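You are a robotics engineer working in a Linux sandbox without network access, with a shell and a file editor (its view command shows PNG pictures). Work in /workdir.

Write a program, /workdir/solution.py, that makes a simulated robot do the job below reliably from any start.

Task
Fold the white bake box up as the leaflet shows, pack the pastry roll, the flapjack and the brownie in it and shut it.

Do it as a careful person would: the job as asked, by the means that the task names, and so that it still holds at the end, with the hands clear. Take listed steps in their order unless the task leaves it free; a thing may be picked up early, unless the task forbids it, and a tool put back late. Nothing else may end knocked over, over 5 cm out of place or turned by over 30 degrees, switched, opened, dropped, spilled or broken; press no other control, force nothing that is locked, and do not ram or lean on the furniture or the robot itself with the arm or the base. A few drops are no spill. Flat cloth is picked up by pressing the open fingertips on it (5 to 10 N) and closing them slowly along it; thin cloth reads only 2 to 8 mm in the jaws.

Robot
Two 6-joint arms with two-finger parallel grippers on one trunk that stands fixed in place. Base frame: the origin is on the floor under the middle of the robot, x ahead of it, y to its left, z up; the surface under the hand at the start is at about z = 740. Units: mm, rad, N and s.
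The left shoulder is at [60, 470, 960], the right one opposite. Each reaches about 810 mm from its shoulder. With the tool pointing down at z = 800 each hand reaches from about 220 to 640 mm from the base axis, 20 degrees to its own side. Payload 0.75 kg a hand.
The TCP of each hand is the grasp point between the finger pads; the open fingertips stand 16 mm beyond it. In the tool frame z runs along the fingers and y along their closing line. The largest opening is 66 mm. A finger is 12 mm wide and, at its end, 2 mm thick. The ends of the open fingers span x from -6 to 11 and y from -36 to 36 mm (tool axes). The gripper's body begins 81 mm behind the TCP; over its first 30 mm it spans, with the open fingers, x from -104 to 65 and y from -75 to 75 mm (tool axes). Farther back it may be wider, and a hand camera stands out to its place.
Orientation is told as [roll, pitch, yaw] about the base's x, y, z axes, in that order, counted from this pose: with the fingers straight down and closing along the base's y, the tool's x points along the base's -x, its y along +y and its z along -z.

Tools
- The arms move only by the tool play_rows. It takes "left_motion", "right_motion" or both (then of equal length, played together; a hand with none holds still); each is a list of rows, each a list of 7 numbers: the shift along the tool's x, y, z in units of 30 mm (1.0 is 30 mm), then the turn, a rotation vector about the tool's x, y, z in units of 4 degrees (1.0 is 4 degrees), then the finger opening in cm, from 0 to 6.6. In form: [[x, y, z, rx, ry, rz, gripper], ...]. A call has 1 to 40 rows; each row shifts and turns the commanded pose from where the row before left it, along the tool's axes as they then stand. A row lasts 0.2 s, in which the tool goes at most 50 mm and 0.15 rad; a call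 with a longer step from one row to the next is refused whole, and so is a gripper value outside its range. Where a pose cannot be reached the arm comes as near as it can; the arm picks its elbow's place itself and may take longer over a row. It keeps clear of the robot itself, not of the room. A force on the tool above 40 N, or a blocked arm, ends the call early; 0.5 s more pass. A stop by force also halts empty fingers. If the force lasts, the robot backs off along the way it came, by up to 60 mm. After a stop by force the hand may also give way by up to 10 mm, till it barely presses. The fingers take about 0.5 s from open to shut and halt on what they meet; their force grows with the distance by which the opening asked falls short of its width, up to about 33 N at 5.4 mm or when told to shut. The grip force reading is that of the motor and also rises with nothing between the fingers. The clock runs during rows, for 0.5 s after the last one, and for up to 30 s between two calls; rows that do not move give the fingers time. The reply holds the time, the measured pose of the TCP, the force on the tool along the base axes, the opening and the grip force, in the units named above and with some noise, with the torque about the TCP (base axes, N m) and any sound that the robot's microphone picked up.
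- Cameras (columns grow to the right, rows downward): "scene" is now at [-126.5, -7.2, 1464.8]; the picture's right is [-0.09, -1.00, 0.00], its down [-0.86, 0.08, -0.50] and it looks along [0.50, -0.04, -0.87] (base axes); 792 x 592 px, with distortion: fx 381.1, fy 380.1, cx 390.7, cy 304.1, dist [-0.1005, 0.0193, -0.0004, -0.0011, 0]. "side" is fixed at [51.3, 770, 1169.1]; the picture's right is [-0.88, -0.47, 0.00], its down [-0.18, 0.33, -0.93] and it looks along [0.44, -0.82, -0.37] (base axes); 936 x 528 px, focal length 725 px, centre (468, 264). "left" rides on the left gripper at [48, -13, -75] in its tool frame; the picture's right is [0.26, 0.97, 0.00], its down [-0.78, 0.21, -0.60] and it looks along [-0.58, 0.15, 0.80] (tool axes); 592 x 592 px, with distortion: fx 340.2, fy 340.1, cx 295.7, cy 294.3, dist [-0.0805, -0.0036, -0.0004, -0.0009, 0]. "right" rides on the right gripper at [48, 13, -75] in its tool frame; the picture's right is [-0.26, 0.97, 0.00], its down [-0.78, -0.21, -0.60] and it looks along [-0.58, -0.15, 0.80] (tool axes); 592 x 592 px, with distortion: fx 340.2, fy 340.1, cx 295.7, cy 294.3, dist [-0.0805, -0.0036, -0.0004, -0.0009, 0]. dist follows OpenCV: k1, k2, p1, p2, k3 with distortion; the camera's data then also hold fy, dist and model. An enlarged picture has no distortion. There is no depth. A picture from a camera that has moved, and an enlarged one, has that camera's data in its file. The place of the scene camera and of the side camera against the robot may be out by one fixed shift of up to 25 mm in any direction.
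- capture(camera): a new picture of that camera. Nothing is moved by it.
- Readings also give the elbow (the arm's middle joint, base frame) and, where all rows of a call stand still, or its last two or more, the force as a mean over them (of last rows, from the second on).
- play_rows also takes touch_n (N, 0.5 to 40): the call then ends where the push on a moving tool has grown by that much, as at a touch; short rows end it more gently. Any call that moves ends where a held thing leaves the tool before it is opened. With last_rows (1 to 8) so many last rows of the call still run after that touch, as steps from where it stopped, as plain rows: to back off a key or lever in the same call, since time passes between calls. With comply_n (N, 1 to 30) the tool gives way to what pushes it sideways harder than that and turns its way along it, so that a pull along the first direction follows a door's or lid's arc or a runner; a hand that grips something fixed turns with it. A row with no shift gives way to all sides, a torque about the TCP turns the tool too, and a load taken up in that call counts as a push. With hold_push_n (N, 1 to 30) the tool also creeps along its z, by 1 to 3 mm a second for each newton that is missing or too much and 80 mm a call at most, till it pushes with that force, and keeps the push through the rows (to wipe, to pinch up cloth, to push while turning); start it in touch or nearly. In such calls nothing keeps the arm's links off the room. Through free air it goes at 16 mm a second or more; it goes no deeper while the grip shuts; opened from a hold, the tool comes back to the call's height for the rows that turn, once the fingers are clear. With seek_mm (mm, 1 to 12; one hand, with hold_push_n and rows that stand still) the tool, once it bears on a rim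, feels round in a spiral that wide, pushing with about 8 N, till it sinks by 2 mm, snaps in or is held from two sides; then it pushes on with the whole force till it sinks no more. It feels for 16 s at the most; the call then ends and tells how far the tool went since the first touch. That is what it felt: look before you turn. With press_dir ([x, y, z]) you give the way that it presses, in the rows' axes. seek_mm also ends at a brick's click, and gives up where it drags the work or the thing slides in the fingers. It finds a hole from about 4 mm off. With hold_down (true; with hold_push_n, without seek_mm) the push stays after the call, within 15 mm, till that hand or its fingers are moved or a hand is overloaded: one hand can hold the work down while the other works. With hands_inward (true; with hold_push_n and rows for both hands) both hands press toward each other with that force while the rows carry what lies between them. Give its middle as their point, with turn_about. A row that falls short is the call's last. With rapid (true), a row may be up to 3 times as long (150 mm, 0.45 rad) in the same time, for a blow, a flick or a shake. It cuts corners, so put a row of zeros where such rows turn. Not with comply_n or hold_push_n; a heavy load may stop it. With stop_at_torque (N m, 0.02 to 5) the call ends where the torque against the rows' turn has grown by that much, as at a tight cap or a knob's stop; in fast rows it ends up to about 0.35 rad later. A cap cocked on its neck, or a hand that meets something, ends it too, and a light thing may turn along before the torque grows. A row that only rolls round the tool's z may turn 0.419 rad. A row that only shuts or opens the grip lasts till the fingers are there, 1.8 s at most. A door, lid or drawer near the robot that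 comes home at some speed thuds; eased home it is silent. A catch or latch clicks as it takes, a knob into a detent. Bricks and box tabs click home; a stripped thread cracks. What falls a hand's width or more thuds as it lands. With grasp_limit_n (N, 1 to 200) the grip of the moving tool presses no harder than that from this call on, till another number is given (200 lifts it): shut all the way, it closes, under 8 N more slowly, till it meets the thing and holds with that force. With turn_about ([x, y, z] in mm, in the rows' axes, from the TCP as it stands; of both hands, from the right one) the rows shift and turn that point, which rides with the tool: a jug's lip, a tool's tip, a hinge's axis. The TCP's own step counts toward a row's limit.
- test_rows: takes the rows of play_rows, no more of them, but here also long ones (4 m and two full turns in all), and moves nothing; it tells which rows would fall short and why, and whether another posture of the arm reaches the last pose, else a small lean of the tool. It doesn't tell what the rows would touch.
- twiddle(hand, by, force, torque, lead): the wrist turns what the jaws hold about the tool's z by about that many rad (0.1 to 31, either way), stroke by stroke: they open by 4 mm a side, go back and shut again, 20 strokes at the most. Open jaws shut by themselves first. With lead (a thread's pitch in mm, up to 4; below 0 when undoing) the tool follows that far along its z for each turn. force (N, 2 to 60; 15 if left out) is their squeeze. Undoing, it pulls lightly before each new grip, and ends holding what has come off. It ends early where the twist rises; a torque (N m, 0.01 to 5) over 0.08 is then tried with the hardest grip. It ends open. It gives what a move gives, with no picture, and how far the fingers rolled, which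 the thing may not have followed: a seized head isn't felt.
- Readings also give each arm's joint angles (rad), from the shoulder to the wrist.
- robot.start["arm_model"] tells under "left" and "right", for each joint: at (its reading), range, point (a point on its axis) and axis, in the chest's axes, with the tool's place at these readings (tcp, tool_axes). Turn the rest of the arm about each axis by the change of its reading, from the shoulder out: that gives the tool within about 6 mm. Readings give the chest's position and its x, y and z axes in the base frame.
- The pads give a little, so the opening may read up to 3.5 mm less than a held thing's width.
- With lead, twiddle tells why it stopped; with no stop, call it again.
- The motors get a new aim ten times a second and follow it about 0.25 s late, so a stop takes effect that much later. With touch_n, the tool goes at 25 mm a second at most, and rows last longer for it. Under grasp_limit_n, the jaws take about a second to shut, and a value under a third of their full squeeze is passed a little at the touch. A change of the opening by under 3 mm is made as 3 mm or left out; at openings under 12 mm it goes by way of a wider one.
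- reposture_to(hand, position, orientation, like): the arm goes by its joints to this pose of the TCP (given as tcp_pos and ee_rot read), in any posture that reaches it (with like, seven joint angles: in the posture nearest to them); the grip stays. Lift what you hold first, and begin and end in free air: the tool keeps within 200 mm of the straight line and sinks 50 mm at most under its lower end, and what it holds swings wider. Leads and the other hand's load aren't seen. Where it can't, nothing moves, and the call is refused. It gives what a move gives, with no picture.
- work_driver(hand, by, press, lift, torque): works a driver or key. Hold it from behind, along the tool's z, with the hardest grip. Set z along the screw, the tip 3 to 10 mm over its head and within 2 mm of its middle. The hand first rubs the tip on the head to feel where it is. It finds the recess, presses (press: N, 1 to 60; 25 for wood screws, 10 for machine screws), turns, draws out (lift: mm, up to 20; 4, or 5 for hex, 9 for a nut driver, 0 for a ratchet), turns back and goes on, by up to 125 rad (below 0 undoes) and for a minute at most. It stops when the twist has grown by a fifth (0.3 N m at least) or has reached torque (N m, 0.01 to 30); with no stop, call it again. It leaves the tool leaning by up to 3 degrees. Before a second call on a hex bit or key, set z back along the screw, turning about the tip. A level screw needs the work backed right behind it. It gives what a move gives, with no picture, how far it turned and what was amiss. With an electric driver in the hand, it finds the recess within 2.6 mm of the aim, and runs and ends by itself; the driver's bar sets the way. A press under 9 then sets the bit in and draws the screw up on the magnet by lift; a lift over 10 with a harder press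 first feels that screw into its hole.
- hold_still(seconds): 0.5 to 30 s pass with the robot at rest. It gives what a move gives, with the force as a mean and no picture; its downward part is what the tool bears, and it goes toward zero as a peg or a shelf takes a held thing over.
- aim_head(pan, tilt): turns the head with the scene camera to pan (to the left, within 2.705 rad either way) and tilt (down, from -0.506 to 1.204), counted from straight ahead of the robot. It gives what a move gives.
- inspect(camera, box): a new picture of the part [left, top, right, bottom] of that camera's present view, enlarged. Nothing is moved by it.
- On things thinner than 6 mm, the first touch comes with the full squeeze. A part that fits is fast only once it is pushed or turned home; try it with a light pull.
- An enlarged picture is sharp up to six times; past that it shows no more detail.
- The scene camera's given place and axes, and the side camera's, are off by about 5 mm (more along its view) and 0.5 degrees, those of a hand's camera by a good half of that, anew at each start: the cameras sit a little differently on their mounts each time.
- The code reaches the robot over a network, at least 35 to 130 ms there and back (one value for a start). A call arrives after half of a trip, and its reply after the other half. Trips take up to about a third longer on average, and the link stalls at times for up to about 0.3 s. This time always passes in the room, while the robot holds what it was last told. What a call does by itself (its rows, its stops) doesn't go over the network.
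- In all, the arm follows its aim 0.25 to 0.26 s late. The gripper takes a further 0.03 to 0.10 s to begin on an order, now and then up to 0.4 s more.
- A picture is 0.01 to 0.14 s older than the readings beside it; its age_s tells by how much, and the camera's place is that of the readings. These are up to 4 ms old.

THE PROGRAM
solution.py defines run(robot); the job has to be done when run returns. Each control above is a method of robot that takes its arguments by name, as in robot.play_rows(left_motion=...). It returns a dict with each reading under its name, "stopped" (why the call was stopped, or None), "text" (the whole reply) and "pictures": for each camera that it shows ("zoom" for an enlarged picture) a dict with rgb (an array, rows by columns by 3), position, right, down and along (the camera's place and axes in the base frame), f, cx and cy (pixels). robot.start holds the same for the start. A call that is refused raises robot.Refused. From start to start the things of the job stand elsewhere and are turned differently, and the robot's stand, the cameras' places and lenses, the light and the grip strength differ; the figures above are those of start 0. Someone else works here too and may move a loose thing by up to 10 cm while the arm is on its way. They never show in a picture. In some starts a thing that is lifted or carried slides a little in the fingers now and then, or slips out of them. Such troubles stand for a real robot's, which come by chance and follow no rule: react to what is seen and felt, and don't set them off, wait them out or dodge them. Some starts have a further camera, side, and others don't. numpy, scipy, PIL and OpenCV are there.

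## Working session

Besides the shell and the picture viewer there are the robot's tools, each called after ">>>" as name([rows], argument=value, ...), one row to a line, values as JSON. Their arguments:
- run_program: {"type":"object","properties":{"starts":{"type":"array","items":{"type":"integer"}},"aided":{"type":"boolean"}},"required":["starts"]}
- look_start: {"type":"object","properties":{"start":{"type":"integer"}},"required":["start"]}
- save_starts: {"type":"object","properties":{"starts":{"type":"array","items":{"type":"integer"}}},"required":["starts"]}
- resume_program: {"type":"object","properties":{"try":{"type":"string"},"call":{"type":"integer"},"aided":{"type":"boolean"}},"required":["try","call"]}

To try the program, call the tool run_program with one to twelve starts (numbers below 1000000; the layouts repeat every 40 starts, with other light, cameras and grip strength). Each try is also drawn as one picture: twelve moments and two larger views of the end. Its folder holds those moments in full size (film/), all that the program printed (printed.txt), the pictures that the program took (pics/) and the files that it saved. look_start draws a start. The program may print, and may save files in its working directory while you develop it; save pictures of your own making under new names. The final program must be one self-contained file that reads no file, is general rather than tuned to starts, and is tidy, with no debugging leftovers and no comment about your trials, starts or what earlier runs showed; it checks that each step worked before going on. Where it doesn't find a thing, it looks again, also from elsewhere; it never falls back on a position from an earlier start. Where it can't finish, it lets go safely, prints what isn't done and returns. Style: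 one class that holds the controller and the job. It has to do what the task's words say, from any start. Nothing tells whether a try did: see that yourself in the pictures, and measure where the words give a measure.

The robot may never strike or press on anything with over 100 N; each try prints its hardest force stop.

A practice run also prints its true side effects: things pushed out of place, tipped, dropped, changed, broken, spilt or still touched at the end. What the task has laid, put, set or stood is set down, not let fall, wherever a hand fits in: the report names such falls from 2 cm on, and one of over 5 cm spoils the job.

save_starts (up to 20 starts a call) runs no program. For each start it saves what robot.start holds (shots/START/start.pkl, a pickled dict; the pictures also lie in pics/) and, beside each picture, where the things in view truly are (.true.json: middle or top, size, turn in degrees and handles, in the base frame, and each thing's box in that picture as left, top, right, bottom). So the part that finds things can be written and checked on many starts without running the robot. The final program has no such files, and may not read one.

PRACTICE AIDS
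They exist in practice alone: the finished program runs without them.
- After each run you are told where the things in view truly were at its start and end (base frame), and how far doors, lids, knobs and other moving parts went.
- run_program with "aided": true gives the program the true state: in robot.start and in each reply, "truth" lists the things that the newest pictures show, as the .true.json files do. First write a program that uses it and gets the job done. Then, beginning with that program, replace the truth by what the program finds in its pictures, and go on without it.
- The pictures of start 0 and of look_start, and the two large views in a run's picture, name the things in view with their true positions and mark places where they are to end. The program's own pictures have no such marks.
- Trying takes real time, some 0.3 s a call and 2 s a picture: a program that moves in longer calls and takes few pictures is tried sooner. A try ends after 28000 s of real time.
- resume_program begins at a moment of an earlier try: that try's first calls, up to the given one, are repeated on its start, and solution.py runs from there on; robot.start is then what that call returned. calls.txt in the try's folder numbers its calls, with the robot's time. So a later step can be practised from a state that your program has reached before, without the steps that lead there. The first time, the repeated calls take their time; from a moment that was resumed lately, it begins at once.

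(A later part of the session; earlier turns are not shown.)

>>> run_program(starts=[40,41,45,46,47,48,49,50,51,52,53,54], aided=true)

```text
start 40: the program ran to its end; ended at 2365 s after 1010 calls; force stops 0; side effects: none; picture: runs/080_start40/film.png
truly, at the start (base frame, mm): white bake box middle [388.0, -37.0, 741.0], turned -176.0 degrees; pastry roll middle [545.0, 222.0, 758.0], turned -106.0 degrees; white bake box inside top [389.0, -39.0, 743.0], turned -176.0 degrees; flapjack middle [474.0, 248.0, 755.0], turned -115.0 degrees; brownie middle [401.0, 275.0, 756.0], turned -102.0 degrees; white bake box right side middle [272.0, -46.0, 741.0], turned to 0.0 degrees (shut 90.0, open 0.0); white bake box right back ear middle [279.0, -145.0, 741.0], turned to 0.0 degrees (shut 90.0, open 0.0); white bake box right front ear middle [264.0, 54.0, 741.0], turned to -0.0 degrees (shut 90.0, open 0.0); white bake box back wall middle [396.0, -137.0, 741.0], turned to -0.0 degrees (shut 90.0, open 0.0); white bake box front wall middle [381.0, 62.0, 741.0], turned to -0.0 degrees (shut 90.0, open 0.0); white bake box wall top middle [379.0, 91.0, 741.0], turned to -0.0 degrees (shut 90.0, open 0.0); white bake box inner wall middle [377.0, 120.0, 741.0], turned to -0.0 degrees (shut 90.0, open 0.0); white bake box right lid wing middle [297.0, -242.0, 741.0], turned to 0.0 degrees (shut 90.0, open 0.0); white bake box lid middle [403.0, -231.0, 741.0], turned to 0.0 degrees (shut 90.0, open 0.0); white bake box left side middle [505.0, -28.0, 741.0], turned to 0.0 degrees (shut 90.0, open 0.0); white bake box left back ear middle [513.0, -127.0, 741.0], turned to 0.0 degrees (shut 90.0, open 0.0)
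truly, at the end (base frame, mm): white bake box middle [369.0, -124.0, 741.0], turned -161.0 degrees; pastry roll middle [313.0, -152.0, 756.0], turned -69.0 degrees; white bake box inside top [369.0, -126.0, 743.0], turned -161.0 degrees; flapjack middle [422.0, -120.0, 754.0], turned -73.0 degrees; brownie middle [369.0, -134.0, 755.0], turned -161.0 degrees; orange t-shirt middle [534.0, 554.0, 775.0], its own corners (two of the hem, then the upper outer ends) [[594.0, 578.0, 741.0], [543.0, 531.0, 741.0], [428.0, 565.0, 741.0], [510.0, 593.0, 741.0]], the middle of its top edge [518.0, 575.0, 817.0], 17% lying open; lens cloth middle [487.0, -776.0, 756.0], its own corners [[459.0, -702.0, 741.0], [467.0, -783.0, 741.0], [551.0, -892.0, 741.0], [429.0, -802.0, 741.0]], 24% lying open; baking sheet middle [474.0, 248.0, 744.0], turned -110.0 degrees; white bake box right back ear middle [332.0, -211.0, 767.0], turned to 89.4 degrees (shut 90.0, open 0.0); white bake box back wall middle [393.0, -195.0, 767.0], turned to 87.6 degrees (shut 90.0, open 0.0); white bake box right lid wing middle [289.0, -156.0, 772.0], turned to 93.1 degrees (shut 90.0, open 0.0)
truly, parts that move: white bake box right side turns from 90 (shut) to 0 (open) degrees: 0 at the start, 0 to 141 on the way, 89.4 at the end; white bake box right back ear turns from 90 (shut) to 0 (open) degrees: 0 at the start, -10.2 to 152.3 on the way, 89.4 at the end; white bake box right front ear turns from 90 (shut) to 0 (open) degrees: -0 at the start, -9.9 to 143.6 on the way, 89.6 at the end; white bake box back wall turns from 90 (shut) to 0 (open) degrees: -0 at the start, -0.9 to 90.6 on the way, 87.6 at the end; white bake box front wall turns from 90 (shut) to 0 (open) degrees: -0 at the start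, -1.6 to 92.6 on the way, 89.4 at the end; white bake box wall top turns from 90 (shut) to 0 (open) degrees: -0 at the start, -0.4 to 96.7 on the way, 89.9 at the end; white bake box inner wall turns from 90 (shut) to 0 (open) degrees: -0 at the start, -1.1 to 109.1 on the way, 89.3 at the end; white bake box right lid wing turns from 90 (shut) to 0 (open) degrees: 0 at the start, 0 to 161 on the way, 93.1 at the end
[897] trying again, as the lid does not give way
ended at step 19 call 1010 time 2364.6

start 41: the program ran to its end; ended at 2659 s after 1103 calls; force stops 2, the hardest at 40 N; side effects: none; picture: runs/080_start41/film.png
truly, at the start (base frame, mm): white bake box middle [410.0, -187.0, 741.0], turned -177.0 degrees; pastry roll middle [395.0, 247.0, 758.0], turned 52.0 degrees; white bake box inside top [410.0, -189.0, 743.0], turned -177.0 degrees; flapjack middle [451.0, 197.0, 755.0], turned 43.0 degrees; brownie middle [509.0, 145.0, 756.0], turned 56.0 degrees; baking sheet middle [451.0, 197.0, 744.0], turned 48.0 degrees; white bake box right front ear middle [288.0, -94.0, 741.0], turned to -0.0 degrees (shut 90.0, open 0.0); white bake box right side middle [293.0, -194.0, 741.0], turned to 0.0 degrees (shut 90.0, open 0.0); white bake box inner wall middle [401.0, -30.0, 741.0], turned to -0.0 degrees (shut 90.0, open 0.0); white bake box front wall middle [404.0, -87.0, 741.0], turned to -0.0 degrees (shut 90.0, open 0.0); white bake box wall top middle [403.0, -59.0, 741.0], turned to -0.0 degrees (shut 90.0, open 0.0); white bake box right back ear middle [299.0, -293.0, 741.0], turned to 0.0 degrees (shut 90.0, open 0.0); white bake box back wall middle [416.0, -287.0, 741.0], turned to -0.0 degrees (shut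 90.0, open 0.0); white bake box left front ear middle [521.0, -80.0, 741.0], turned to -0.0 degrees (shut 90.0, open 0.0); white bake box left side middle [527.0, -180.0, 741.0], turned to 0.0 degrees (shut 90.0, open 0.0); white bake box left back ear middle [533.0, -279.0, 741.0], turned to 0.0 degrees (shut 90.0, open 0.0)
truly, at the end (base frame, mm): white bake box middle [360.0, -136.0, 741.0], turned -161.0 degrees; pastry roll middle [307.0, -161.0, 757.0], turned -64.0 degrees; white bake box inside top [360.0, -138.0, 743.0], turned -161.0 degrees; flapjack middle [415.0, -124.0, 754.0], turned -73.0 degrees; brownie middle [361.0, -142.0, 755.0], turned 20.0 degrees; orange t-shirt middle [534.0, 504.0, 775.0], its own corners (two of the hem, then the upper outer ends) [[594.0, 528.0, 741.0], [543.0, 481.0, 741.0], [428.0, 515.0, 741.0], [510.0, 543.0, 741.0]], the middle of its top edge [518.0, 525.0, 817.0], 17% lying open; lens cloth middle [487.0, -826.0, 756.0], its own corners [[459.0, -752.0, 741.0], [467.0, -833.0, 741.0], [551.0, -942.0, 741.0], [429.0, -852.0, 741.0]], 24% lying open; white bake box right back ear middle [324.0, -224.0, 767.0], turned to 89.4 degrees (shut 90.0, open 0.0); baking sheet middle [451.0, 197.0, 744.0], turned 48.0 degrees; white bake box back wall middle [385.0, -207.0, 767.0], turned to 87.3 degrees (shut 90.0, open 0.0); white bake box right lid wing middle [280.0, -168.0, 776.0], turned to 92.0 degrees (shut 90.0, open 0.0); white bake box right side middle [273.0, -167.0, 767.0], turned to 89.1 degrees (shut 90.0, open 0.0); white bake box left back ear middle [443.0, -182.0, 767.0], turned to 89.4 degrees (shut 90.0, open 0.0)
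truly, parts that move: white bake box right front ear turns from 90 (shut) to 0 (open) degrees: -0 at the start, -9.2 to 141.7 on the way, 89.6 at the end; white bake box right side turns from 90 (shut) to 0 (open) degrees: 0 at the start, 0 to 140.7 on the way, 89.1 at the end; white bake box inner wall turns from 90 (shut) to 0 (open) degrees: -0 at the start, -0 to 111.8 on the way, 91.6 at the end; white bake box front wall turns from 90 (shut) to 0 (open) degrees: -0 at the start, -0.9 to 91.9 on the way, 89.4 at the end; white bake box wall top turns from 90 (shut) to 0 (open) degrees: -0 at the start, -0.4 to 90.4 on the way, 87.6 at the end; white bake box right back ear turns from 90 (shut) to 0 (open) degrees: 0 at the start, -9.4 to 152 on the way, 89.4 at the end; white bake box back wall turns from 90 (shut) to 0 (open) degrees: -0 at the start, -0.9 to 90.5 on the way, 87.3 at the end; white bake box left front ear turns from 90 (shut) to 0 (open) degrees: -0 at the start, -2.2 to 142.1 on the way, 89.6 at the end
[451] trying again, as stopped in row 2 (right hand): the force on the tool passed its limit at 40 N (the readings are from after the stop); the commanded pose is now the measured one
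[641] trying again, as stopped in row 2 (right hand): the force on the tool passed its limit at 40 N (the readings are from after the stop); the commanded pose is now the measured one
ended at step 19 call 1103 time 2655.1

start 45: the program ran to its end; ended at 689 s after 317 calls; force stops 2, the hardest at 40 N; side effects: bake box right front ear is still touched; picture: runs/080_start45/film.png
truly, at the start (base frame, mm): white bake box middle [401.0, -108.0, 741.0], turned 160.0 degrees; pastry roll middle [442.0, 200.0, 758.0], turned -71.0 degrees; white bake box inside top [401.0, -110.0, 743.0], turned 160.0 degrees; flapjack middle [369.0, 180.0, 755.0], turned -80.0 degrees; brownie middle [294.0, 160.0, 756.0], turned -67.0 degrees; baking sheet middle [369.0, 180.0, 744.0], turned -75.0 degrees; white bake box right side middle [292.0, -68.0, 741.0], turned to 0.0 degrees (shut 90.0, open 0.0); white bake box right front ear middle [326.0, 26.0, 741.0], turned to -0.0 degrees (shut 90.0, open 0.0); white bake box right back ear middle [257.0, -161.0, 741.0], turned to 0.0 degrees (shut 90.0, open 0.0); white bake box inner wall middle [456.0, 39.0, 741.0], turned to -0.0 degrees (shut 90.0, open 0.0); white bake box wall top middle [446.0, 12.0, 741.0], turned to -0.0 degrees (shut 90.0, open 0.0); white bake box front wall middle [436.0, -15.0, 741.0], turned to -0.0 degrees (shut 90.0, open 0.0); white bake box back wall middle [367.0, -202.0, 741.0], turned to -0.0 degrees (shut 90.0, open 0.0); white bake box right lid wing middle [233.0, -256.0, 741.0], turned to 0.0 degrees (shut 90.0, open 0.0); white bake box lid middle [334.0, -291.0, 741.0], turned to 0.0 degrees (shut 90.0, open 0.0); white bake box left side middle [511.0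, -149.0, 741.0], turned to 0.0 degrees (shut 90.0, open 0.0)
truly, at the end (base frame, mm): white bake box middle [374.0, -227.0, 742.0], turned 179.0 degrees; pastry roll middle [442.0, 200.0, 758.0], turned -71.0 degrees; white bake box inside top [374.0, -228.0, 743.0], turned 179.0 degrees; flapjack middle [369.0, 180.0, 755.0], turned -80.0 degrees; brownie middle [294.0, 160.0, 756.0], turned -67.0 degrees; white bake box right front ear middle [291.0, -126.0, 767.0], turned to 14.4 degrees (shut 90.0, open 0.0); white bake box inner wall middle [377.0, -70.0, 742.0], turned to 0.3 degrees (shut 90.0, open 0.0); white bake box front wall middle [376.0, -127.0, 742.0], turned to 0.4 degrees (shut 90.0, open 0.0); white bake box wall top middle [377.0, -98.0, 742.0], turned to -0.4 degrees (shut 90.0, open 0.0); white bake box left front ear middle [471.0, -129.0, 767.0], turned to -1.0 degrees (shut 90.0, open 0.0); white bake box right side middle [282.0, -225.0, 767.0], turned to 88.7 degrees (shut 90.0, open 0.0); white bake box left side middle [469.0, -229.0, 767.0], turned to 83.9 degrees (shut 90.0, open 0.0); white bake box right back ear middle [280.0, -324.0, 767.0], turned to -0.9 degrees (shut 90.0, open 0.0); white bake box back wall middle [372.0, -326.0, 742.0], turned to -0.0 degrees (shut 90.0, open 0.0); baking sheet middle [369.0, 180.0, 744.0], turned -75.0 degrees; white bake box left back ear middle [467.0, -328.0, 767.0], turned to -1.1 degrees (shut 90.0, open 0.0)
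truly, parts that move: white bake box right side turns from 90 (shut) to 0 (open) degrees: 0 at the start, 0 to 140.3 on the way, 88.7 at the end; white bake box right front ear turns from 90 (shut) to 0 (open) degrees: -0 at the start, -8.5 to 17.6 on the way, 14.4 at the end; white bake box right back ear turns from 90 (shut) to 0 (open) degrees: 0 at the start, -8.7 to 0.2 on the way, -0.9 at the end; white bake box inner wall turns from 90 (shut) to 0 (open) degrees: -0 at the start, -0 to 0.8 on the way, 0.3 at the end; white bake box wall top turns from 90 (shut) to 0 (open) degrees: -0 at the start, -0.4 to 0.1 on the way, -0.4 at the end; white bake box front wall turns from 90 (shut) to 0 (open) degrees: -0 at the start, -1 to 0.5 on the way, 0.4 at the end; white bake box back wall turns from 90 (shut) to 0 (open) degrees: -0 at the start, -0.6 to 0.1 on the way, -0 at the end; white bake box right lid wing turns from 90 (shut) to 0 (open) degrees: 0 at the start, 0 to 0.2 on the way, 0.2 at the end
[305] trying again, as the right arm cannot follow
[311] stopped, as stopped in row 4 (left hand): the force on the tool passed its limit at 40 N (the readings are from after the stop); the commanded pose is now the measured one; not done: fold in the right ears, fold in the left ears, raise the front wall, lock the front wall, fold the right wing, fold the left wing, fold the flap, raise the back wall, pack the pastry roll, pack the flapjack, pack the brownie, shut the lid
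[317] the hands could not be drawn back: stopped in row 3 (left hand): the force on the tool passed its limit at 40 N (the readings are from after the stop); the commanded pose is now the measured one
ended at step 7 call 317 time 688.9

start 46: the program ran to its end; ended at 2374 s after 1050 calls; force stops 1, the hardest at 40 N; side effects: none; picture: runs/080_start46/film.png
truly, at the start (base frame, mm): white bake box middle [416.0, -116.0, 741.0], turned -164.0 degrees; pastry roll middle [324.0, 270.0, 758.0], turned 80.0 degrees; white bake box inside top [416.0, -118.0, 743.0], turned -164.0 degrees; flapjack middle [396.0, 252.0, 755.0], turned 71.0 degrees; brownie middle [472.0, 234.0, 756.0], turned 84.0 degrees; white bake box right front ear middle [276.0, -51.0, 741.0], turned to -0.0 degrees (shut 90.0, open 0.0); white bake box right side middle [303.0, -147.0, 741.0], turned to 0.0 degrees (shut 90.0, open 0.0); baking sheet middle [396.0, 252.0, 744.0], turned 76.0 degrees; white bake box front wall middle [389.0, -20.0, 741.0], turned to -0.0 degrees (shut 90.0, open 0.0); white bake box wall top middle [381.0, 8.0, 741.0], turned to -0.0 degrees (shut 90.0, open 0.0); white bake box right back ear middle [330.0, -243.0, 741.0], turned to 0.0 degrees (shut 90.0, open 0.0); white bake box inner wall middle [374.0, 35.0, 741.0], turned to -0.0 degrees (shut 90.0, open 0.0); white bake box back wall middle [443.0, -212.0, 741.0], turned to -0.0 degrees (shut 90.0, open 0.0); white bake box left front ear middle [502.0, 12.0, 741.0], turned to -0.0 degrees (shut 90.0, open 0.0); white bake box left side middle [529.0, -85.0, 741.0], turned to 0.0 degrees (shut 90.0, open 0.0); white bake box right lid wing middle [367.0, -335.0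, 741.0], turned to 0.0 degrees (shut 90.0, open 0.0)
truly, at the end (base frame, mm): white bake box middle [367.0, -138.0, 741.0], turned -161.0 degrees; pastry roll middle [309.0, -162.0, 757.0], turned 113.0 degrees; white bake box inside top [368.0, -139.0, 743.0], turned -161.0 degrees; flapjack middle [419.0, -123.0, 754.0], turned 108.0 degrees; brownie middle [369.0, -144.0, 755.0], turned 18.0 degrees; orange t-shirt middle [534.0, 604.0, 775.0], its own corners (two of the hem, then the upper outer ends) [[594.0, 628.0, 741.0], [543.0, 581.0, 741.0], [428.0, 615.0, 741.0], [510.0, 643.0, 741.0]], the middle of its top edge [518.0, 625.0, 817.0], 17% lying open; lens cloth middle [487.0, -726.0, 756.0], its own corners [[459.0, -652.0, 741.0], [467.0, -733.0, 741.0], [551.0, -842.0, 741.0], [429.0, -752.0, 741.0]], 24% lying open; baking sheet middle [396.0, 252.0, 744.0], turned 76.0 degrees; white bake box right back ear middle [330.0, -225.0, 767.0], turned to 89.5 degrees (shut 90.0, open 0.0); white bake box back wall middle [391.0, -209.0, 767.0], turned to 87.4 degrees (shut 90.0, open 0.0); white bake box right lid wing middle [285.0, -170.0, 774.0], turned to 88.0 degrees (shut 90.0, open 0.0); white bake box right side middle [280.0, -167.0, 767.0], turned to 89.9 degrees (shut 90.0, open 0.0); white bake box left back ear middle [450.0, -184.0, 767.0], turned to 89.7 degrees (shut 90.0, open 0.0)
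truly, parts that move: white bake box right front ear turns from 90 (shut) to 0 (open) degrees: -0 at the start, -9.3 to 142.5 on the way, 89.6 at the end; white bake box right side turns from 90 (shut) to 0 (open) degrees: 0 at the start, 0 to 140.7 on the way, 89.9 at the end; white bake box front wall turns from 90 (shut) to 0 (open) degrees: -0 at the start, -2.5 to 93.5 on the way, 89.5 at the end; white bake box wall top turns from 90 (shut) to 0 (open) degrees: -0 at the start, -0.5 to 83.7 on the way, 80.4 at the end; white bake box right back ear turns from 90 (shut) to 0 (open) degrees: 0 at the start, -9.5 to 152.8 on the way, 89.5 at the end; white bake box inner wall turns from 90 (shut) to 0 (open) degrees: -0 at the start, -0 to 124.2 on the way, 98.7 at the end; white bake box back wall turns from 90 (shut) to 0 (open) degrees: -0 at the start, -1 to 90.5 on the way, 87.4 at the end; white bake box left front ear turns from 90 (shut) to 0 (open) degrees: -0 at the start, -10.1 to 140.5 on the way, 89.6 at the end
[491] trying again, as stopped in row 2 (right hand): the force on the tool passed its limit at 40 N (the readings are from after the stop); the commanded pose is now the measured one
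ended at step 19 call 1050 time 2369.3

start 47: the program ran to its end; ended at 2168 s after 928 calls; force stops 0; side effects: none; picture: runs/080_start47/film.png
truly, at the start (base frame, mm): white bake box middle [437.0, -79.0, 741.0], turned 153.0 degrees; pastry roll middle [352.0, 209.0, 758.0], turned 114.0 degrees; white bake box inside top [436.0, -80.0, 743.0], turned 153.0 degrees; flapjack middle [422.0, 235.0, 755.0], turned 105.0 degrees; brownie middle [495.0, 262.0, 756.0], turned 118.0 degrees; white bake box right back ear middle [288.0, -114.0, 741.0], turned to 0.0 degrees (shut 90.0, open 0.0); white bake box right side middle [333.0, -26.0, 741.0], turned to 0.0 degrees (shut 90.0, open 0.0); white bake box right lid wing middle [252.0, -206.0, 741.0], turned to 0.0 degrees (shut 90.0, open 0.0); white bake box back wall middle [392.0, -168.0, 741.0], turned to -0.0 degrees (shut 90.0, open 0.0); white bake box right front ear middle [378.0, 63.0, 741.0], turned to -0.0 degrees (shut 90.0, open 0.0); white bake box lid middle [349.0, -252.0, 741.0], turned to 0.0 degrees (shut 90.0, open 0.0); white bake box front wall middle [482.0, 10.0, 741.0], turned to -0.0 degrees (shut 90.0, open 0.0); baking sheet middle [422.0, 235.0, 744.0], turned 110.0 degrees; white bake box wall top middle [495.0, 36.0, 741.0], turned to -0.0 degrees (shut 90.0, open 0.0); white bake box inner wall middle [508.0, 61.0, 741.0], turned to -0.0 degrees (shut 90.0, open 0.0); white bake box left back ear middle [496.0, -220.0, 741.0], turned to 0.0 degrees (shut 90.0, open 0.0)
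truly, at the end (base frame, mm): white bake box middle [369.0, -141.0, 741.0], turned -161.0 degrees; pastry roll middle [317.0, -170.0, 757.0], turned 115.0 degrees; white bake box inside top [370.0, -142.0, 743.0], turned -161.0 degrees; flapjack middle [422.0, -130.0, 754.0], turned 106.0 degrees; brownie middle [370.0, -147.0, 755.0], turned 109.0 degrees; orange t-shirt middle [584.0, 554.0, 775.0], its own corners (two of the hem, then the upper outer ends) [[644.0, 578.0, 741.0], [593.0, 531.0, 741.0], [478.0, 565.0, 741.0], [560.0, 593.0, 741.0]], the middle of its top edge [568.0, 575.0, 817.0], 17% lying open; baking sheet middle [422.0, 235.0, 744.0], turned 110.0 degrees; lens cloth middle [537.0, -776.0, 756.0], its own corners [[509.0, -702.0, 741.0], [517.0, -783.0, 741.0], [601.0, -892.0, 741.0], [479.0, -802.0, 741.0]], 24% lying open; white bake box right back ear middle [332.0, -228.0, 767.0], turned to 89.7 degrees (shut 90.0, open 0.0); white bake box back wall middle [393.0, -212.0, 767.0], turned to 87.6 degrees (shut 90.0, open 0.0); white bake box right lid wing middle [288.0, -172.0, 773.0], turned to 90.9 degrees (shut 90.0, open 0.0); white bake box right side middle [282.0, -170.0, 767.0], turned to 89.3 degrees (shut 90.0, open 0.0)
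truly, parts that move: white bake box right back ear turns from 90 (shut) to 0 (open) degrees: 0 at the start, -11.7 to 152.3 on the way, 89.7 at the end; white bake box right side turns from 90 (shut) to 0 (open) degrees: 0 at the start, 0 to 141.7 on the way, 89.3 at the end; white bake box right lid wing turns from 90 (shut) to 0 (open) degrees: 0 at the start, 0 to 158.6 on the way, 90.9 at the end; white bake box back wall turns from 90 (shut) to 0 (open) degrees: -0 at the start, -0.6 to 90.5 on the way, 87.6 at the end; white bake box right front ear turns from 90 (shut) to 0 (open) degrees: -0 at the start, -11.4 to 143.6 on the way, 89.6 at the end; white bake box lid turns from 90 (shut) to 0 (open) degrees: 0 at the start, -0.4 to 92.8 on the way, 92.8 at the end; white bake box front wall turns from 90 (shut) to 0 (open) degrees: -0 at the start, -2.1 to 92.7 on the way, 89.5 at the end; white bake box wall top turns from 90 (shut) to 0 (open) degrees: -0 at the start, -0.4 to 96.8 on the way, 81.2 at the end
ended at step 19 call 928 time 2163.4

start 48: the program ran to its end; ended at 2179 s after 930 calls; force stops 0; side effects: none; picture: runs/080_start48/film.png
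truly, at the start (base frame, mm): white bake box middle [390.0, -115.0, 741.0], turned 140.0 degrees; pastry roll middle [459.0, 240.0, 758.0], turned -113.0 degrees; white bake box inside top [389.0, -117.0, 743.0], turned 140.0 degrees; flapjack middle [392.0, 274.0, 755.0], turned -122.0 degrees; brownie middle [323.0, 310.0, 756.0], turned -109.0 degrees; baking sheet middle [392.0, 274.0, 744.0], turned -117.0 degrees; white bake box right side middle [300.0, -41.0, 741.0], turned to 0.0 degrees (shut 90.0, open 0.0); white bake box right back ear middle [237.0, -117.0, 741.0], turned to 0.0 degrees (shut 90.0, open 0.0); white bake box right front ear middle [364.0, 36.0, 741.0], turned to -0.0 degrees (shut 90.0, open 0.0); white bake box back wall middle [327.0, -192.0, 741.0], turned to -0.0 degrees (shut 90.0, open 0.0); white bake box front wall middle [454.0, -39.0, 741.0], turned to -0.0 degrees (shut 90.0, open 0.0); white bake box right lid wing middle [182.0, -200.0, 741.0], turned to 0.0 degrees (shut 90.0, open 0.0); white bake box wall top middle [472.0, -16.0, 741.0], turned to -0.0 degrees (shut 90.0, open 0.0); white bake box inner wall middle [490.0, 6.0, 741.0], turned to -0.0 degrees (shut 90.0, open 0.0); white bake box lid middle [266.0, -265.0, 741.0], turned to 0.0 degrees (shut 90.0, open 0.0); white bake box left side middle [481.0, -190.0, 741.0], turned to 0.0 degrees (shut 90.0, open 0.0)
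truly, at the end (base frame, mm): white bake box middle [358.0, -142.0, 741.0], turned -163.0 degrees; pastry roll middle [303.0, -161.0, 757.0], turned -68.0 degrees; white bake box inside top [358.0, -144.0, 743.0], turned -163.0 degrees; flapjack middle [416.0, -136.0, 754.0], turned 102.0 degrees; brownie middle [361.0, -150.0, 755.0], turned -163.0 degrees; orange t-shirt middle [534.0, 604.0, 775.0], its own corners (two of the hem, then the upper outer ends) [[594.0, 628.0, 741.0], [543.0, 581.0, 741.0], [428.0, 615.0, 741.0], [510.0, 643.0, 741.0]], the middle of its top edge [518.0, 625.0, 817.0], 17% lying open; baking sheet middle [392.0, 274.0, 744.0], turned -117.0 degrees; lens cloth middle [487.0, -726.0, 756.0], its own corners [[459.0, -652.0, 741.0], [467.0, -733.0, 741.0], [551.0, -842.0, 741.0], [429.0, -752.0, 741.0]], 24% lying open; white bake box right back ear middle [318.0, -228.0, 767.0], turned to 89.4 degrees (shut 90.0, open 0.0); white bake box back wall middle [380.0, -214.0, 767.0], turned to 87.4 degrees (shut 90.0, open 0.0); white bake box right lid wing middle [276.0, -171.0, 774.0], turned to 91.3 degrees (shut 90.0, open 0.0); white bake box right side middle [270.0, -169.0, 767.0], turned to 89.3 degrees (shut 90.0, open 0.0); white bake box left back ear middle [439.0, -192.0, 767.0], turned to 89.4 degrees (shut 90.0, open 0.0)
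truly, parts that move: white bake box right side turns from 90 (shut) to 0 (open) degrees: 0 at the start, 0 to 140.2 on the way, 89.3 at the end; white bake box right back ear turns from 90 (shut) to 0 (open) degrees: 0 at the start, -8.5 to 152.7 on the way, 89.4 at the end; white bake box right front ear turns from 90 (shut) to 0 (open) degrees: -0 at the start, -8.3 to 144.6 on the way, 89.6 at the end; white bake box back wall turns from 90 (shut) to 0 (open) degrees: -0 at the start, -0.9 to 90.5 on the way, 87.4 at the end; white bake box front wall turns from 90 (shut) to 0 (open) degrees: -0 at the start, -3.1 to 93.3 on the way, 89.4 at the end; white bake box right lid wing turns from 90 (shut) to 0 (open) degrees: 0 at the start, 0 to 154 on the way, 91.3 at the end; white bake box wall top turns from 90 (shut) to 0 (open) degrees: -0 at the start, -0.3 to 92.6 on the way, 89.4 at the end; white bake box inner wall turns from 90 (shut) to 0 (open) degrees: -0 at the start, -0 to 110.1 on the way, 89.8 at the end
ended at step 19 call 930 time 2174.7

start 49: the program ran to its end; ended at 2323 s after 1019 calls; force stops 0; side effects: none; picture: runs/080_start49/film.png
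truly, at the start (base frame, mm): white bake box middle [421.0, -256.0, 741.0], turned 157.0 degrees; pastry roll middle [423.0, 109.0, 758.0], turned 164.0 degrees; white bake box inside top [420.0, -258.0, 743.0], turned 157.0 degrees; flapjack middle [448.0, 180.0, 755.0], turned 155.0 degrees; brownie middle [475.0, 253.0, 756.0], turned 168.0 degrees; white bake box front wall middle [460.0, -165.0, 741.0], turned to -0.0 degrees (shut 90.0, open 0.0); white bake box right side middle [313.0, -210.0, 741.0], turned to 0.0 degrees (shut 90.0, open 0.0); white bake box back wall middle [381.0, -348.0, 741.0], turned to -0.0 degrees (shut 90.0, open 0.0); baking sheet middle [448.0, 180.0, 744.0], turned 160.0 degrees; white bake box wall top middle [472.0, -138.0, 741.0], turned to -0.0 degrees (shut 90.0, open 0.0); white bake box left side middle [529.0, -303.0, 741.0], turned to 0.0 degrees (shut 90.0, open 0.0); white bake box right front ear middle [353.0, -118.0, 741.0], turned to -0.0 degrees (shut 90.0, open 0.0); white bake box right back ear middle [274.0, -301.0, 741.0], turned to 0.0 degrees (shut 90.0, open 0.0); white bake box inner wall middle [483.0, -112.0, 741.0], turned to -0.0 degrees (shut 90.0, open 0.0); white bake box left front ear middle [568.0, -211.0, 741.0], turned to -0.0 degrees (shut 90.0, open 0.0); white bake box left back ear middle [489.0, -394.0, 741.0], turned to 0.0 degrees (shut 90.0, open 0.0)
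truly, at the end (base frame, mm): white bake box middle [359.0, -144.0, 741.0], turned -163.0 degrees; pastry roll middle [303.0, -166.0, 757.0], turned 110.0 degrees; white bake box inside top [359.0, -146.0, 743.0], turned -163.0 degrees; flapjack middle [413.0, -139.0, 754.0], turned 102.0 degrees; brownie middle [361.0, -153.0, 755.0], turned 106.0 degrees; orange t-shirt middle [534.0, 454.0, 775.0], its own corners (two of the hem, then the upper outer ends) [[594.0, 478.0, 741.0], [543.0, 431.0, 741.0], [428.0, 465.0, 741.0], [510.0, 493.0, 741.0]], the middle of its top edge [518.0, 475.0, 817.0], 17% lying open; white bake box right back ear middle [319.0, -231.0, 767.0], turned to 89.4 degrees (shut 90.0, open 0.0); baking sheet middle [448.0, 180.0, 744.0], turned 160.0 degrees; white bake box back wall middle [380.0, -217.0, 767.0], turned to 87.3 degrees (shut 90.0, open 0.0); lens cloth middle [487.0, -876.0, 756.0], its own corners [[459.0, -802.0, 741.0], [467.0, -883.0, 741.0], [551.0, -992.0, 741.0], [429.0, -902.0, 741.0]], 24% lying open; white bake box right lid wing middle [277.0, -172.0, 776.0], turned to 90.4 degrees (shut 90.0, open 0.0); white bake box right side middle [271.0, -171.0, 767.0], turned to 89.2 degrees (shut 90.0, open 0.0); white bake box left back ear middle [440.0, -194.0, 767.0], turned to 89.4 degrees (shut 90.0, open 0.0)
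truly, parts that move: white bake box front wall turns from 90 (shut) to 0 (open) degrees: -0 at the start, -2.2 to 93.5 on the way, 89.4 at the end; white bake box right side turns from 90 (shut) to 0 (open) degrees: 0 at the start, 0 to 139.7 on the way, 89.2 at the end; white bake box back wall turns from 90 (shut) to 0 (open) degrees: -0 at the start, -1 to 90.5 on the way, 87.3 at the end; white bake box wall top turns from 90 (shut) to 0 (open) degrees: -0 at the start, -0.5 to 90 on the way, 85.4 at the end; white bake box left side turns from 90 (shut) to 0 (open) degrees: 0 at the start, 0 to 145 on the way, 89.1 at the end; white bake box right front ear turns from 90 (shut) to 0 (open) degrees: -0 at the start, -7.1 to 141.1 on the way, 89.6 at the end; white bake box right back ear turns from 90 (shut) to 0 (open) degrees: 0 at the start, -7.4 to 152.1 on the way, 89.4 at the end; white bake box inner wall turns from 90 (shut) to 0 (open) degrees: -0 at the start, -0 to 125 on the way, 93.7 at the end
ended at step 19 call 1019 time 2318.6

start 50: the program ran to its end; ended at 2501 s after 1079 calls; force stops 2, the hardest at 44 N; side effects: none; picture: runs/080_start50/film.png
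truly, at the start (base frame, mm): white bake box middle [397.0, -114.0, 741.0], turned 154.0 degrees; pastry roll middle [502.0, 290.0, 758.0], turned 21.0 degrees; white bake box inside top [396.0, -116.0, 743.0], turned 154.0 degrees; flapjack middle [524.0, 218.0, 755.0], turned 12.0 degrees; brownie middle [547.0, 143.0, 756.0], turned 25.0 degrees; white bake box right side middle [292.0, -62.0, 741.0], turned to 0.0 degrees (shut 90.0, open 0.0); white bake box right back ear middle [248.0, -151.0, 741.0], turned to 0.0 degrees (shut 90.0, open 0.0); white bake box back wall middle [353.0, -204.0, 741.0], turned to -0.0 degrees (shut 90.0, open 0.0); white bake box front wall middle [441.0, -25.0, 741.0], turned to -0.0 degrees (shut 90.0, open 0.0); white bake box right front ear middle [337.0, 27.0, 741.0], turned to -0.0 degrees (shut 90.0, open 0.0); white bake box right lid wing middle [214.0, -244.0, 741.0], turned to 0.0 degrees (shut 90.0, open 0.0); white bake box lid middle [311.0, -288.0, 741.0], turned to 0.0 degrees (shut 90.0, open 0.0); white bake box wall top middle [454.0, 1.0, 741.0], turned to -0.0 degrees (shut 90.0, open 0.0); white bake box left side middle [502.0, -166.0, 741.0], turned to 0.0 degrees (shut 90.0, open 0.0); white bake box left back ear middle [458.0, -255.0, 741.0], turned to 0.0 degrees (shut 90.0, open 0.0); white bake box inner wall middle [467.0, 26.0, 741.0], turned to -0.0 degrees (shut 90.0, open 0.0)
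truly, at the end (base frame, mm): white bake box middle [357.0, -138.0, 741.0], turned -160.0 degrees; pastry roll middle [302.0, -160.0, 757.0], turned -65.0 degrees; white bake box inside top [358.0, -140.0, 743.0], turned -160.0 degrees; flapjack middle [410.0, -124.0, 754.0], turned -74.0 degrees; brownie middle [359.0, -144.0, 755.0], turned 19.0 degrees; orange t-shirt middle [534.0, 504.0, 775.0], its own corners (two of the hem, then the upper outer ends) [[594.0, 528.0, 741.0], [543.0, 481.0, 741.0], [428.0, 515.0, 741.0], [510.0, 543.0, 741.0]], the middle of its top edge [518.0, 525.0, 817.0], 17% lying open; lens cloth middle [487.0, -826.0, 756.0], its own corners [[459.0, -752.0, 741.0], [467.0, -833.0, 741.0], [551.0, -942.0, 741.0], [429.0, -852.0, 741.0]], 24% lying open; white bake box right back ear middle [321.0, -226.0, 768.0], turned to 89.4 degrees (shut 90.0, open 0.0); baking sheet middle [524.0, 218.0, 744.0], turned 17.0 degrees; white bake box back wall middle [382.0, -209.0, 767.0], turned to 87.6 degrees (shut 90.0, open 0.0); white bake box right lid wing middle [277.0, -170.0, 777.0], turned to 92.7 degrees (shut 90.0, open 0.0); white bake box right side middle [271.0, -169.0, 767.0], turned to 88.9 degrees (shut 90.0, open 0.0)
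truly, parts that move: white bake box right side turns from 90 (shut) to 0 (open) degrees: 0 at the start, 0 to 136.7 on the way, 88.9 at the end; white bake box right back ear turns from 90 (shut) to 0 (open) degrees: 0 at the start, -3.1 to 152.5 on the way, 89.4 at the end; white bake box back wall turns from 90 (shut) to 0 (open) degrees: -0 at the start, -1 to 90.5 on the way, 87.6 at the end; white bake box front wall turns from 90 (shut) to 0 (open) degrees: -0 at the start, -2.3 to 97.4 on the way, 89.5 at the end; white bake box right front ear turns from 90 (shut) to 0 (open) degrees: -0 at the start, -3 to 142.8 on the way, 89.6 at the end; white bake box right lid wing turns from 90 (shut) to 0 (open) degrees: 0 at the start, 0 to 157.3 on the way, 92.7 at the end; white bake box lid turns from 90 (shut) to 0 (open) degrees: 0 at the start, -0.2 to 89.6 on the way, 89.6 at the end; white bake box wall top turns from 90 (shut) to 0 (open) degrees: -0 at the start, -0.4 to 89 on the way, 79.2 at the end
[472] trying again, as stopped in row 3 (left hand): the force on the tool passed its limit at 40 N (the readings are from after the stop); the commanded pose is now the measured one
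[573] trying again, as stopped in row 2 (right hand): the force on the tool passed its limit at 44 N (the readings are from after the stop); the commanded pose is now the measured one
ended at step 19 call 1079 time 2497.1

start 51: the program ran to its end; ended at 2708 s after 1132 calls; force stops 2, the hardest at 50 N; side effects: none; picture: runs/080_start51/film.png
truly, at the start (base frame, mm): white bake box middle [404.0, -85.0, 741.0], turned 178.0 degrees; pastry roll middle [397.0, 326.0, 758.0], turned 32.0 degrees; white bake box inside top [404.0, -87.0, 743.0], turned 178.0 degrees; flapjack middle [433.0, 260.0, 755.0], turned 23.0 degrees; brownie middle [470.0, 192.0, 756.0], turned 36.0 degrees; baking sheet middle [433.0, 260.0, 744.0], turned 28.0 degrees; white bake box right side middle [287.0, -81.0, 741.0], turned to 0.0 degrees (shut 90.0, open 0.0); white bake box right front ear middle [290.0, 19.0, 741.0], turned to -0.0 degrees (shut 90.0, open 0.0); orange t-shirt middle [534.0, 554.0, 775.0], its own corners (two of the hem, then the upper outer ends) [[594.0, 578.0, 741.0], [543.0, 531.0, 741.0], [428.0, 565.0, 741.0], [510.0, 593.0, 741.0]], the middle of its top edge [518.0, 575.0, 817.0], 17% lying open; white bake box right back ear middle [283.0, -181.0, 741.0], turned to 0.0 degrees (shut 90.0, open 0.0); white bake box front wall middle [407.0, 14.0, 741.0], turned to -0.0 degrees (shut 90.0, open 0.0); white bake box wall top middle [408.0, 43.0, 741.0], turned to -0.0 degrees (shut 90.0, open 0.0); white bake box back wall middle [400.0, -185.0, 741.0], turned to -0.0 degrees (shut 90.0, open 0.0); white bake box inner wall middle [409.0, 72.0, 741.0], turned to -0.0 degrees (shut 90.0, open 0.0); white bake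 box right lid wing middle [291.0, -279.0, 741.0], turned to 0.0 degrees (shut 90.0, open 0.0); white bake box left side middle [521.0, -89.0, 741.0], turned to 0.0 degrees (shut 90.0, open 0.0)
truly, at the end (base frame, mm): white bake box middle [367.0, -137.0, 741.0], turned -161.0 degrees; pastry roll middle [314.0, -168.0, 757.0], turned -64.0 degrees; white bake box inside top [367.0, -139.0, 743.0], turned -161.0 degrees; flapjack middle [422.0, -132.0, 754.0], turned -77.0 degrees; brownie middle [366.0, -144.0, 755.0], turned 19.0 degrees; orange t-shirt middle [534.0, 554.0, 775.0], its own corners (two of the hem, then the upper outer ends) [[594.0, 578.0, 741.0], [543.0, 531.0, 741.0], [428.0, 565.0, 741.0], [510.0, 593.0, 741.0]], the middle of its top edge [518.0, 575.0, 817.0], 17% lying open; baking sheet middle [433.0, 260.0, 744.0], turned 28.0 degrees; lens cloth middle [487.0, -776.0, 756.0], its own corners [[459.0, -702.0, 741.0], [467.0, -783.0, 741.0], [551.0, -892.0, 741.0], [429.0, -802.0, 741.0]], 24% lying open; white bake box right back ear middle [330.0, -224.0, 767.0], turned to 89.5 degrees (shut 90.0, open 0.0); white bake box back wall middle [391.0, -208.0, 767.0], turned to 87.6 degrees (shut 90.0, open 0.0); white bake box right lid wing middle [285.0, -169.0, 772.0], turned to 87.9 degrees (shut 90.0, open 0.0); white bake box right side middle [280.0, -166.0, 767.0], turned to 89.4 degrees (shut 90.0, open 0.0); white bake box left back ear middle [449.0, -184.0, 767.0], turned to 89.6 degrees (shut 90.0, open 0.0)
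truly, parts that move: white bake box right side turns from 90 (shut) to 0 (open) degrees: 0 at the start, 0 to 141.3 on the way, 89.4 at the end; white bake box right front ear turns from 90 (shut) to 0 (open) degrees: -0 at the start, -10.7 to 142.5 on the way, 89.6 at the end; white bake box right back ear turns from 90 (shut) to 0 (open) degrees: 0 at the start, -10.9 to 149.8 on the way, 89.5 at the end; white bake box front wall turns from 90 (shut) to 0 (open) degrees: -0 at the start, -2.1 to 93.1 on the way, 89.5 at the end; white bake box wall top turns from 90 (shut) to 0 (open) degrees: -0 at the start, -0.4 to 97.6 on the way, 81.2 at the end; white bake box back wall turns from 90 (shut) to 0 (open) degrees: -0 at the start, -0.4 to 90.5 on the way, 87.6 at the end; white bake box inner wall turns from 90 (shut) to 0 (open) degrees: -0 at the start, -0 to 109.7 on the way, 97.9 at the end; white bake box right lid wing turns from 90 (shut) to 0 (open) degrees: 0 at the start, 0 to 158.3 on the way, 87.9 at the end
[529] trying again, as stopped in row 2 (right hand): the force on the tool passed its limit at 40 N (the readings are from after the stop); the commanded pose is now the measured one
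[583] trying again, as stopped in row 1 (left hand): the force on the tool passed its limit at 50 N (the readings are from after the stop); the commanded pose is now the measured one
ended at step 19 call 1132 time 2707.4

start 52: the program ran to its end; ended at 2156 s after 896 calls; force stops 1, the hardest at 40 N; side effects: none; picture: runs/080_start52/film.png
truly, at the start (base frame, mm): white bake box middle [448.0, -120.0, 741.0], turned -158.0 degrees; pastry roll middle [469.0, 172.0, 758.0], turned -98.0 degrees; white bake box inside top [449.0, -122.0, 743.0], turned -158.0 degrees; flapjack middle [396.0, 188.0, 755.0], turned -107.0 degrees; brownie middle [320.0, 205.0, 756.0], turned -94.0 degrees; white bake box right side middle [340.0, -164.0, 741.0], turned to 0.0 degrees (shut 90.0, open 0.0); white bake box right front ear middle [302.0, -72.0, 741.0], turned to -0.0 degrees (shut 90.0, open 0.0); baking sheet middle [396.0, 188.0, 744.0], turned -102.0 degrees; white bake box front wall middle [411.0, -28.0, 741.0], turned to -0.0 degrees (shut 90.0, open 0.0); white bake box right back ear middle [378.0, -256.0, 741.0], turned to 0.0 degrees (shut 90.0, open 0.0); white bake box wall top middle [400.0, -1.0, 741.0], turned to -0.0 degrees (shut 90.0, open 0.0); white bake box inner wall middle [389.0, 25.0, 741.0], turned to -0.0 degrees (shut 90.0, open 0.0); white bake box back wall middle [486.0, -213.0, 741.0], turned to -0.0 degrees (shut 90.0, open 0.0); white bake box left front ear middle [519.0, 17.0, 741.0], turned to -0.0 degrees (shut 90.0, open 0.0); white bake box left side middle [557.0, -76.0, 741.0], turned to 0.0 degrees (shut 90.0, open 0.0); white bake box right lid wing middle [425.0, -343.0, 741.0],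 turned to 0.0 degrees (shut 90.0, open 0.0)
truly, at the end (base frame, mm): white bake box middle [358.0, -138.0, 741.0], turned -161.0 degrees; pastry roll middle [304.0, -165.0, 757.0], turned -63.0 degrees; white bake box inside top [358.0, -140.0, 743.0], turned -161.0 degrees; flapjack middle [412.0, -131.0, 754.0], turned -78.0 degrees; brownie middle [359.0, -146.0, 755.0], turned -162.0 degrees; orange t-shirt middle [584.0, 504.0, 775.0], its own corners (two of the hem, then the upper outer ends) [[644.0, 528.0, 741.0], [593.0, 481.0, 741.0], [478.0, 515.0, 741.0], [560.0, 543.0, 741.0]], the middle of its top edge [568.0, 525.0, 817.0], 17% lying open; white bake box right back ear middle [321.0, -226.0, 767.0], turned to 89.4 degrees (shut 90.0, open 0.0); baking sheet middle [396.0, 188.0, 744.0], turned -102.0 degrees; white bake box back wall middle [382.0, -209.0, 767.0], turned to 87.5 degrees (shut 90.0, open 0.0); lens cloth middle [537.0, -826.0, 756.0], its own corners [[509.0, -752.0, 741.0], [517.0, -833.0, 741.0], [601.0, -942.0, 741.0], [479.0, -852.0, 741.0]], 24% lying open; white bake box right lid wing middle [276.0, -169.0, 776.0], turned to 87.8 degrees (shut 90.0, open 0.0); white bake box right side middle [271.0, -168.0, 767.0], turned to 89.0 degrees (shut 90.0, open 0.0)
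truly, parts that move: white bake box right side turns from 90 (shut) to 0 (open) degrees: 0 at the start, 0 to 140.9 on the way, 89 at the end; white bake box right front ear turns from 90 (shut) to 0 (open) degrees: -0 at the start, -9.7 to 142.2 on the way, 89.6 at the end; white bake box front wall turns from 90 (shut) to 0 (open) degrees: -0 at the start, -2 to 92.8 on the way, 89.5 at the end; white bake box right back ear turns from 90 (shut) to 0 (open) degrees: 0 at the start, -10 to 152.7 on the way, 89.4 at the end; white bake box wall top turns from 90 (shut) to 0 (open) degrees: -0 at the start, -0.5 to 96.2 on the way, 80.2 at the end; white bake box inner wall turns from 90 (shut) to 0 (open) degrees: -0 at the start, -0 to 109.9 on the way, 98.9 at the end; white bake box back wall turns from 90 (shut) to 0 (open) degrees: -0 at the start, -0.5 to 90.5 on the way, 87.5 at the end; white bake box left front ear turns from 90 (shut) to 0 (open) degrees: -0 at the start, -16.3 to 142.6 on the way, 89.6 at the end
[439] trying again, as stopped in row 2 (right hand): the force on the tool passed its limit at 40 N (the readings are from after the stop); the commanded pose is now the measured one
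ended at step 19 call 896 time 2151.5

start 53: the program ran to its end; ended at 2042 s after 877 calls; force stops 0; side effects: none; picture: runs/080_start53/film.png
truly, at the start (base frame, mm): white bake box middle [437.0, -146.0, 741.0], turned -161.0 degrees; pastry roll middle [523.0, 175.0, 758.0], turned -105.0 degrees; white bake box inside top [437.0, -147.0, 743.0], turned -161.0 degrees; flapjack middle [453.0, 200.0, 755.0], turned -114.0 degrees; brownie middle [379.0, 226.0, 756.0], turned -101.0 degrees; white bake box right front ear middle [293.0, -90.0, 741.0], turned to -0.0 degrees (shut 90.0, open 0.0); white bake box right side middle [326.0, -184.0, 741.0], turned to 0.0 degrees (shut 90.0, open 0.0); white bake box front wall middle [404.0, -51.0, 741.0], turned to -0.0 degrees (shut 90.0, open 0.0); white bake box wall top middle [394.0, -24.0, 741.0], turned to -0.0 degrees (shut 90.0, open 0.0); white bake box inner wall middle [385.0, 3.0, 741.0], turned to -0.0 degrees (shut 90.0, open 0.0); baking sheet middle [453.0, 200.0, 744.0], turned -109.0 degrees; white bake box right back ear middle [359.0, -278.0, 741.0], turned to 0.0 degrees (shut 90.0, open 0.0); white bake box back wall middle [469.0, -240.0, 741.0], turned to -0.0 degrees (shut 90.0, open 0.0); white bake box left front ear middle [514.0, -13.0, 741.0], turned to -0.0 degrees (shut 90.0, open 0.0); white bake box left side middle [547.0, -107.0, 741.0], turned to 0.0 degrees (shut 90.0, open 0.0); white bake box left back ear middle [580.0, -201.0, 741.0], turned to 0.0 degrees (shut 90.0, open 0.0)
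truly, at the end (base frame, mm): white bake box middle [364.0, -137.0, 741.0], turned -161.0 degrees; pastry roll middle [306.0, -159.0, 757.0], turned -67.0 degrees; white bake box inside top [365.0, -138.0, 743.0], turned -161.0 degrees; flapjack middle [419.0, -129.0, 754.0], turned -73.0 degrees; brownie middle [366.0, -142.0, 755.0], turned -161.0 degrees; orange t-shirt middle [584.0, 504.0, 775.0], its own corners (two of the hem, then the upper outer ends) [[644.0, 528.0, 741.0], [593.0, 481.0, 741.0], [478.0, 515.0, 741.0], [560.0, 543.0, 741.0]], the middle of its top edge [568.0, 525.0, 817.0], 17% lying open; white bake box right back ear middle [328.0, -225.0, 767.0], turned to 89.4 degrees (shut 90.0, open 0.0); baking sheet middle [453.0, 200.0, 744.0], turned -109.0 degrees; lens cloth middle [537.0, -826.0, 756.0], its own corners [[509.0, -752.0, 741.0], [517.0, -833.0, 741.0], [601.0, -942.0, 741.0], [479.0, -852.0, 741.0]], 24% lying open; white bake box back wall middle [389.0, -208.0, 767.0], turned to 87.4 degrees (shut 90.0, open 0.0); white bake box right lid wing middle [283.0, -169.0, 775.0], turned to 89.7 degrees (shut 90.0, open 0.0); white bake box right side middle [278.0, -167.0, 767.0], turned to 89.4 degrees (shut 90.0, open 0.0)
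truly, parts that move: white bake box right front ear turns from 90 (shut) to 0 (open) degrees: -0 at the start, -9.1 to 143.1 on the way, 89.6 at the end; white bake box right side turns from 90 (shut) to 0 (open) degrees: 0 at the start, 0 to 140.6 on the way, 89.4 at the end; white bake box front wall turns from 90 (shut) to 0 (open) degrees: -0 at the start, -2.2 to 92.1 on the way, 89.4 at the end; white bake box wall top turns from 90 (shut) to 0 (open) degrees: -0 at the start, -0.4 to 97.2 on the way, 91.8 at the end; white bake box inner wall turns from 90 (shut) to 0 (open) degrees: -0 at the start, -1.3 to 109.1 on the way, 87.4 at the end; white bake box right back ear turns from 90 (shut) to 0 (open) degrees: 0 at the start, -9.3 to 152.6 on the way, 89.4 at the end; white bake box back wall turns from 90 (shut) to 0 (open) degrees: -0 at the start, -0.9 to 90.5 on the way, 87.4 at the end; white bake box left front ear turns from 90 (shut) to 0 (open) degrees: -0 at the start, -18.9 to 142.2 on the way, 89.6 at the end
ended at step 19 call 877 time 2038.3

start 54: the program ran to its end; ended at 1913 s after 901 calls; force stops 0; side effects: none; picture: runs/080_start54/film.png
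truly, at the start (base frame, mm): white bake box middle [412.0, -156.0, 741.0], turned 167.0 degrees; pastry roll middle [448.0, 158.0, 758.0], turned -147.0 degrees; white bake box inside top [412.0, -158.0, 743.0], turned 167.0 degrees; flapjack middle [412.0, 224.0, 755.0], turned -156.0 degrees; brownie middle [374.0, 292.0, 756.0], turned -143.0 degrees; baking sheet middle [412.0, 224.0, 744.0], turned -151.0 degrees; white bake box right side middle [298.0, -130.0, 741.0], turned to 0.0 degrees (shut 90.0, open 0.0); white bake box right back ear middle [276.0, -227.0, 741.0], turned to 0.0 degrees (shut 90.0, open 0.0); white bake box inner wall middle [447.0, -3.0, 741.0], turned to -0.0 degrees (shut 90.0, open 0.0); white bake box right front ear middle [320.0, -32.0, 741.0], turned to -0.0 degrees (shut 90.0, open 0.0); white bake box back wall middle [390.0, -253.0, 741.0], turned to -0.0 degrees (shut 90.0, open 0.0); white bake box front wall middle [434.0, -59.0, 741.0], turned to -0.0 degrees (shut 90.0, open 0.0); white bake box wall top middle [441.0, -30.0, 741.0], turned to -0.0 degrees (shut 90.0, open 0.0); white bake box right lid wing middle [265.0, -325.0, 741.0], turned to 0.0 degrees (shut 90.0, open 0.0); white bake box left side middle [526.0, -182.0, 741.0], turned to 0.0 degrees (shut 90.0, open 0.0); white bake box lid middle [369.0, -345.0, 741.0], turned to 0.0 degrees (shut 90.0, open 0.0)
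truly, at the end (base frame, mm): white bake box middle [330.0, -135.0, 742.0], turned 173.0 degrees; pastry roll middle [448.0, 158.0, 758.0], turned -147.0 degrees; white bake box inside top [330.0, -137.0, 743.0], turned 173.0 degrees; flapjack middle [412.0, 224.0, 755.0], turned -156.0 degrees; brownie middle [374.0, 292.0, 756.0], turned -143.0 degrees; white bake box lid flap middle [294.0, -417.0, 742.0], turned to 0.3 degrees (shut 90.0, open 0.0); orange t-shirt middle [534.0, 554.0, 775.0], its own corners (two of the hem, then the upper outer ends) [[594.0, 578.0, 741.0], [543.0, 531.0, 741.0], [428.0, 565.0, 741.0], [510.0, 593.0, 741.0]], the middle of its top edge [518.0, 575.0, 817.0], 17% lying open; white bake box left lid wing middle [409.0, -344.0, 749.0], turned to 22.3 degrees (shut 90.0, open 0.0); white bake box lid middle [305.0, -328.0, 742.0], turned to -0.0 degrees (shut 90.0, open 0.0); white bake box right lid wing middle [219.0, -320.0, 761.0], turned to 90.5 degrees (shut 90.0, open 0.0); lens cloth middle [487.0, -776.0, 756.0], its own corners [[459.0, -702.0, 741.0], [467.0, -783.0, 741.0], [551.0, -892.0, 741.0], [429.0, -802.0, 741.0]], 24% lying open; baking sheet middle [412.0, 224.0, 744.0], turned -151.0 degrees; white bake box back wall middle [317.0, -234.0, 742.0], turned to -0.0 degrees (shut 90.0, open 0.0); white bake box left back ear middle [384.0, -214.0, 767.0], turned to 89.4 degrees (shut 90.0, open 0.0); white bake box right back ear middle [258.0, -198.0, 767.0], turned to 89.3 degrees (shut 90.0, open 0.0)
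truly, parts that move: white bake box right side turns from 90 (shut) to 0 (open) degrees: 0 at the start, 0 to 140.1 on the way, 89.6 at the end; white bake box right back ear turns from 90 (shut) to 0 (open) degrees: 0 at the start, -8.3 to 152.4 on the way, 89.3 at the end; white bake box inner wall turns from 90 (shut) to 0 (open) degrees: -0 at the start, -1.4 to 109 on the way, 86.6 at the end; white bake box right front ear turns from 90 (shut) to 0 (open) degrees: -0 at the start, -8.1 to 143.1 on the way, 89.6 at the end; white bake box back wall turns from 90 (shut) to 0 (open) degrees: -0 at the start, -0.7 to 1.3 on the way, -0 at the end; white bake box front wall turns from 90 (shut) to 0 (open) degrees: -0 at the start, -1.9 to 93.3 on the way, 89.5 at the end; white bake box wall top turns from 90 (shut) to 0 (open) degrees: -0 at the start, -0.4 to 97.2 on the way, 92.6 at the end; white bake box right lid wing turns from 90 (shut) to 0 (open) degrees: 0 at the start, 0 to 154.2 on the way, 90.5 at the end
[765] trying again, as the panel is not between the fingers
[799] trying again, as the panel is not between the fingers
[833] trying again, as the panel is not between the fingers
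[867] trying again, as the panel is not between the fingers
[888] trying again, as the panel is not between the fingers
[897] stopped, as 12 tries did not do it; not done: fold the left wing, fold the flap, raise the back wall, pack the pastry roll, pack the flapjack, pack the brownie, shut the lid
ended at step 12 call 901 time 1913.0
```

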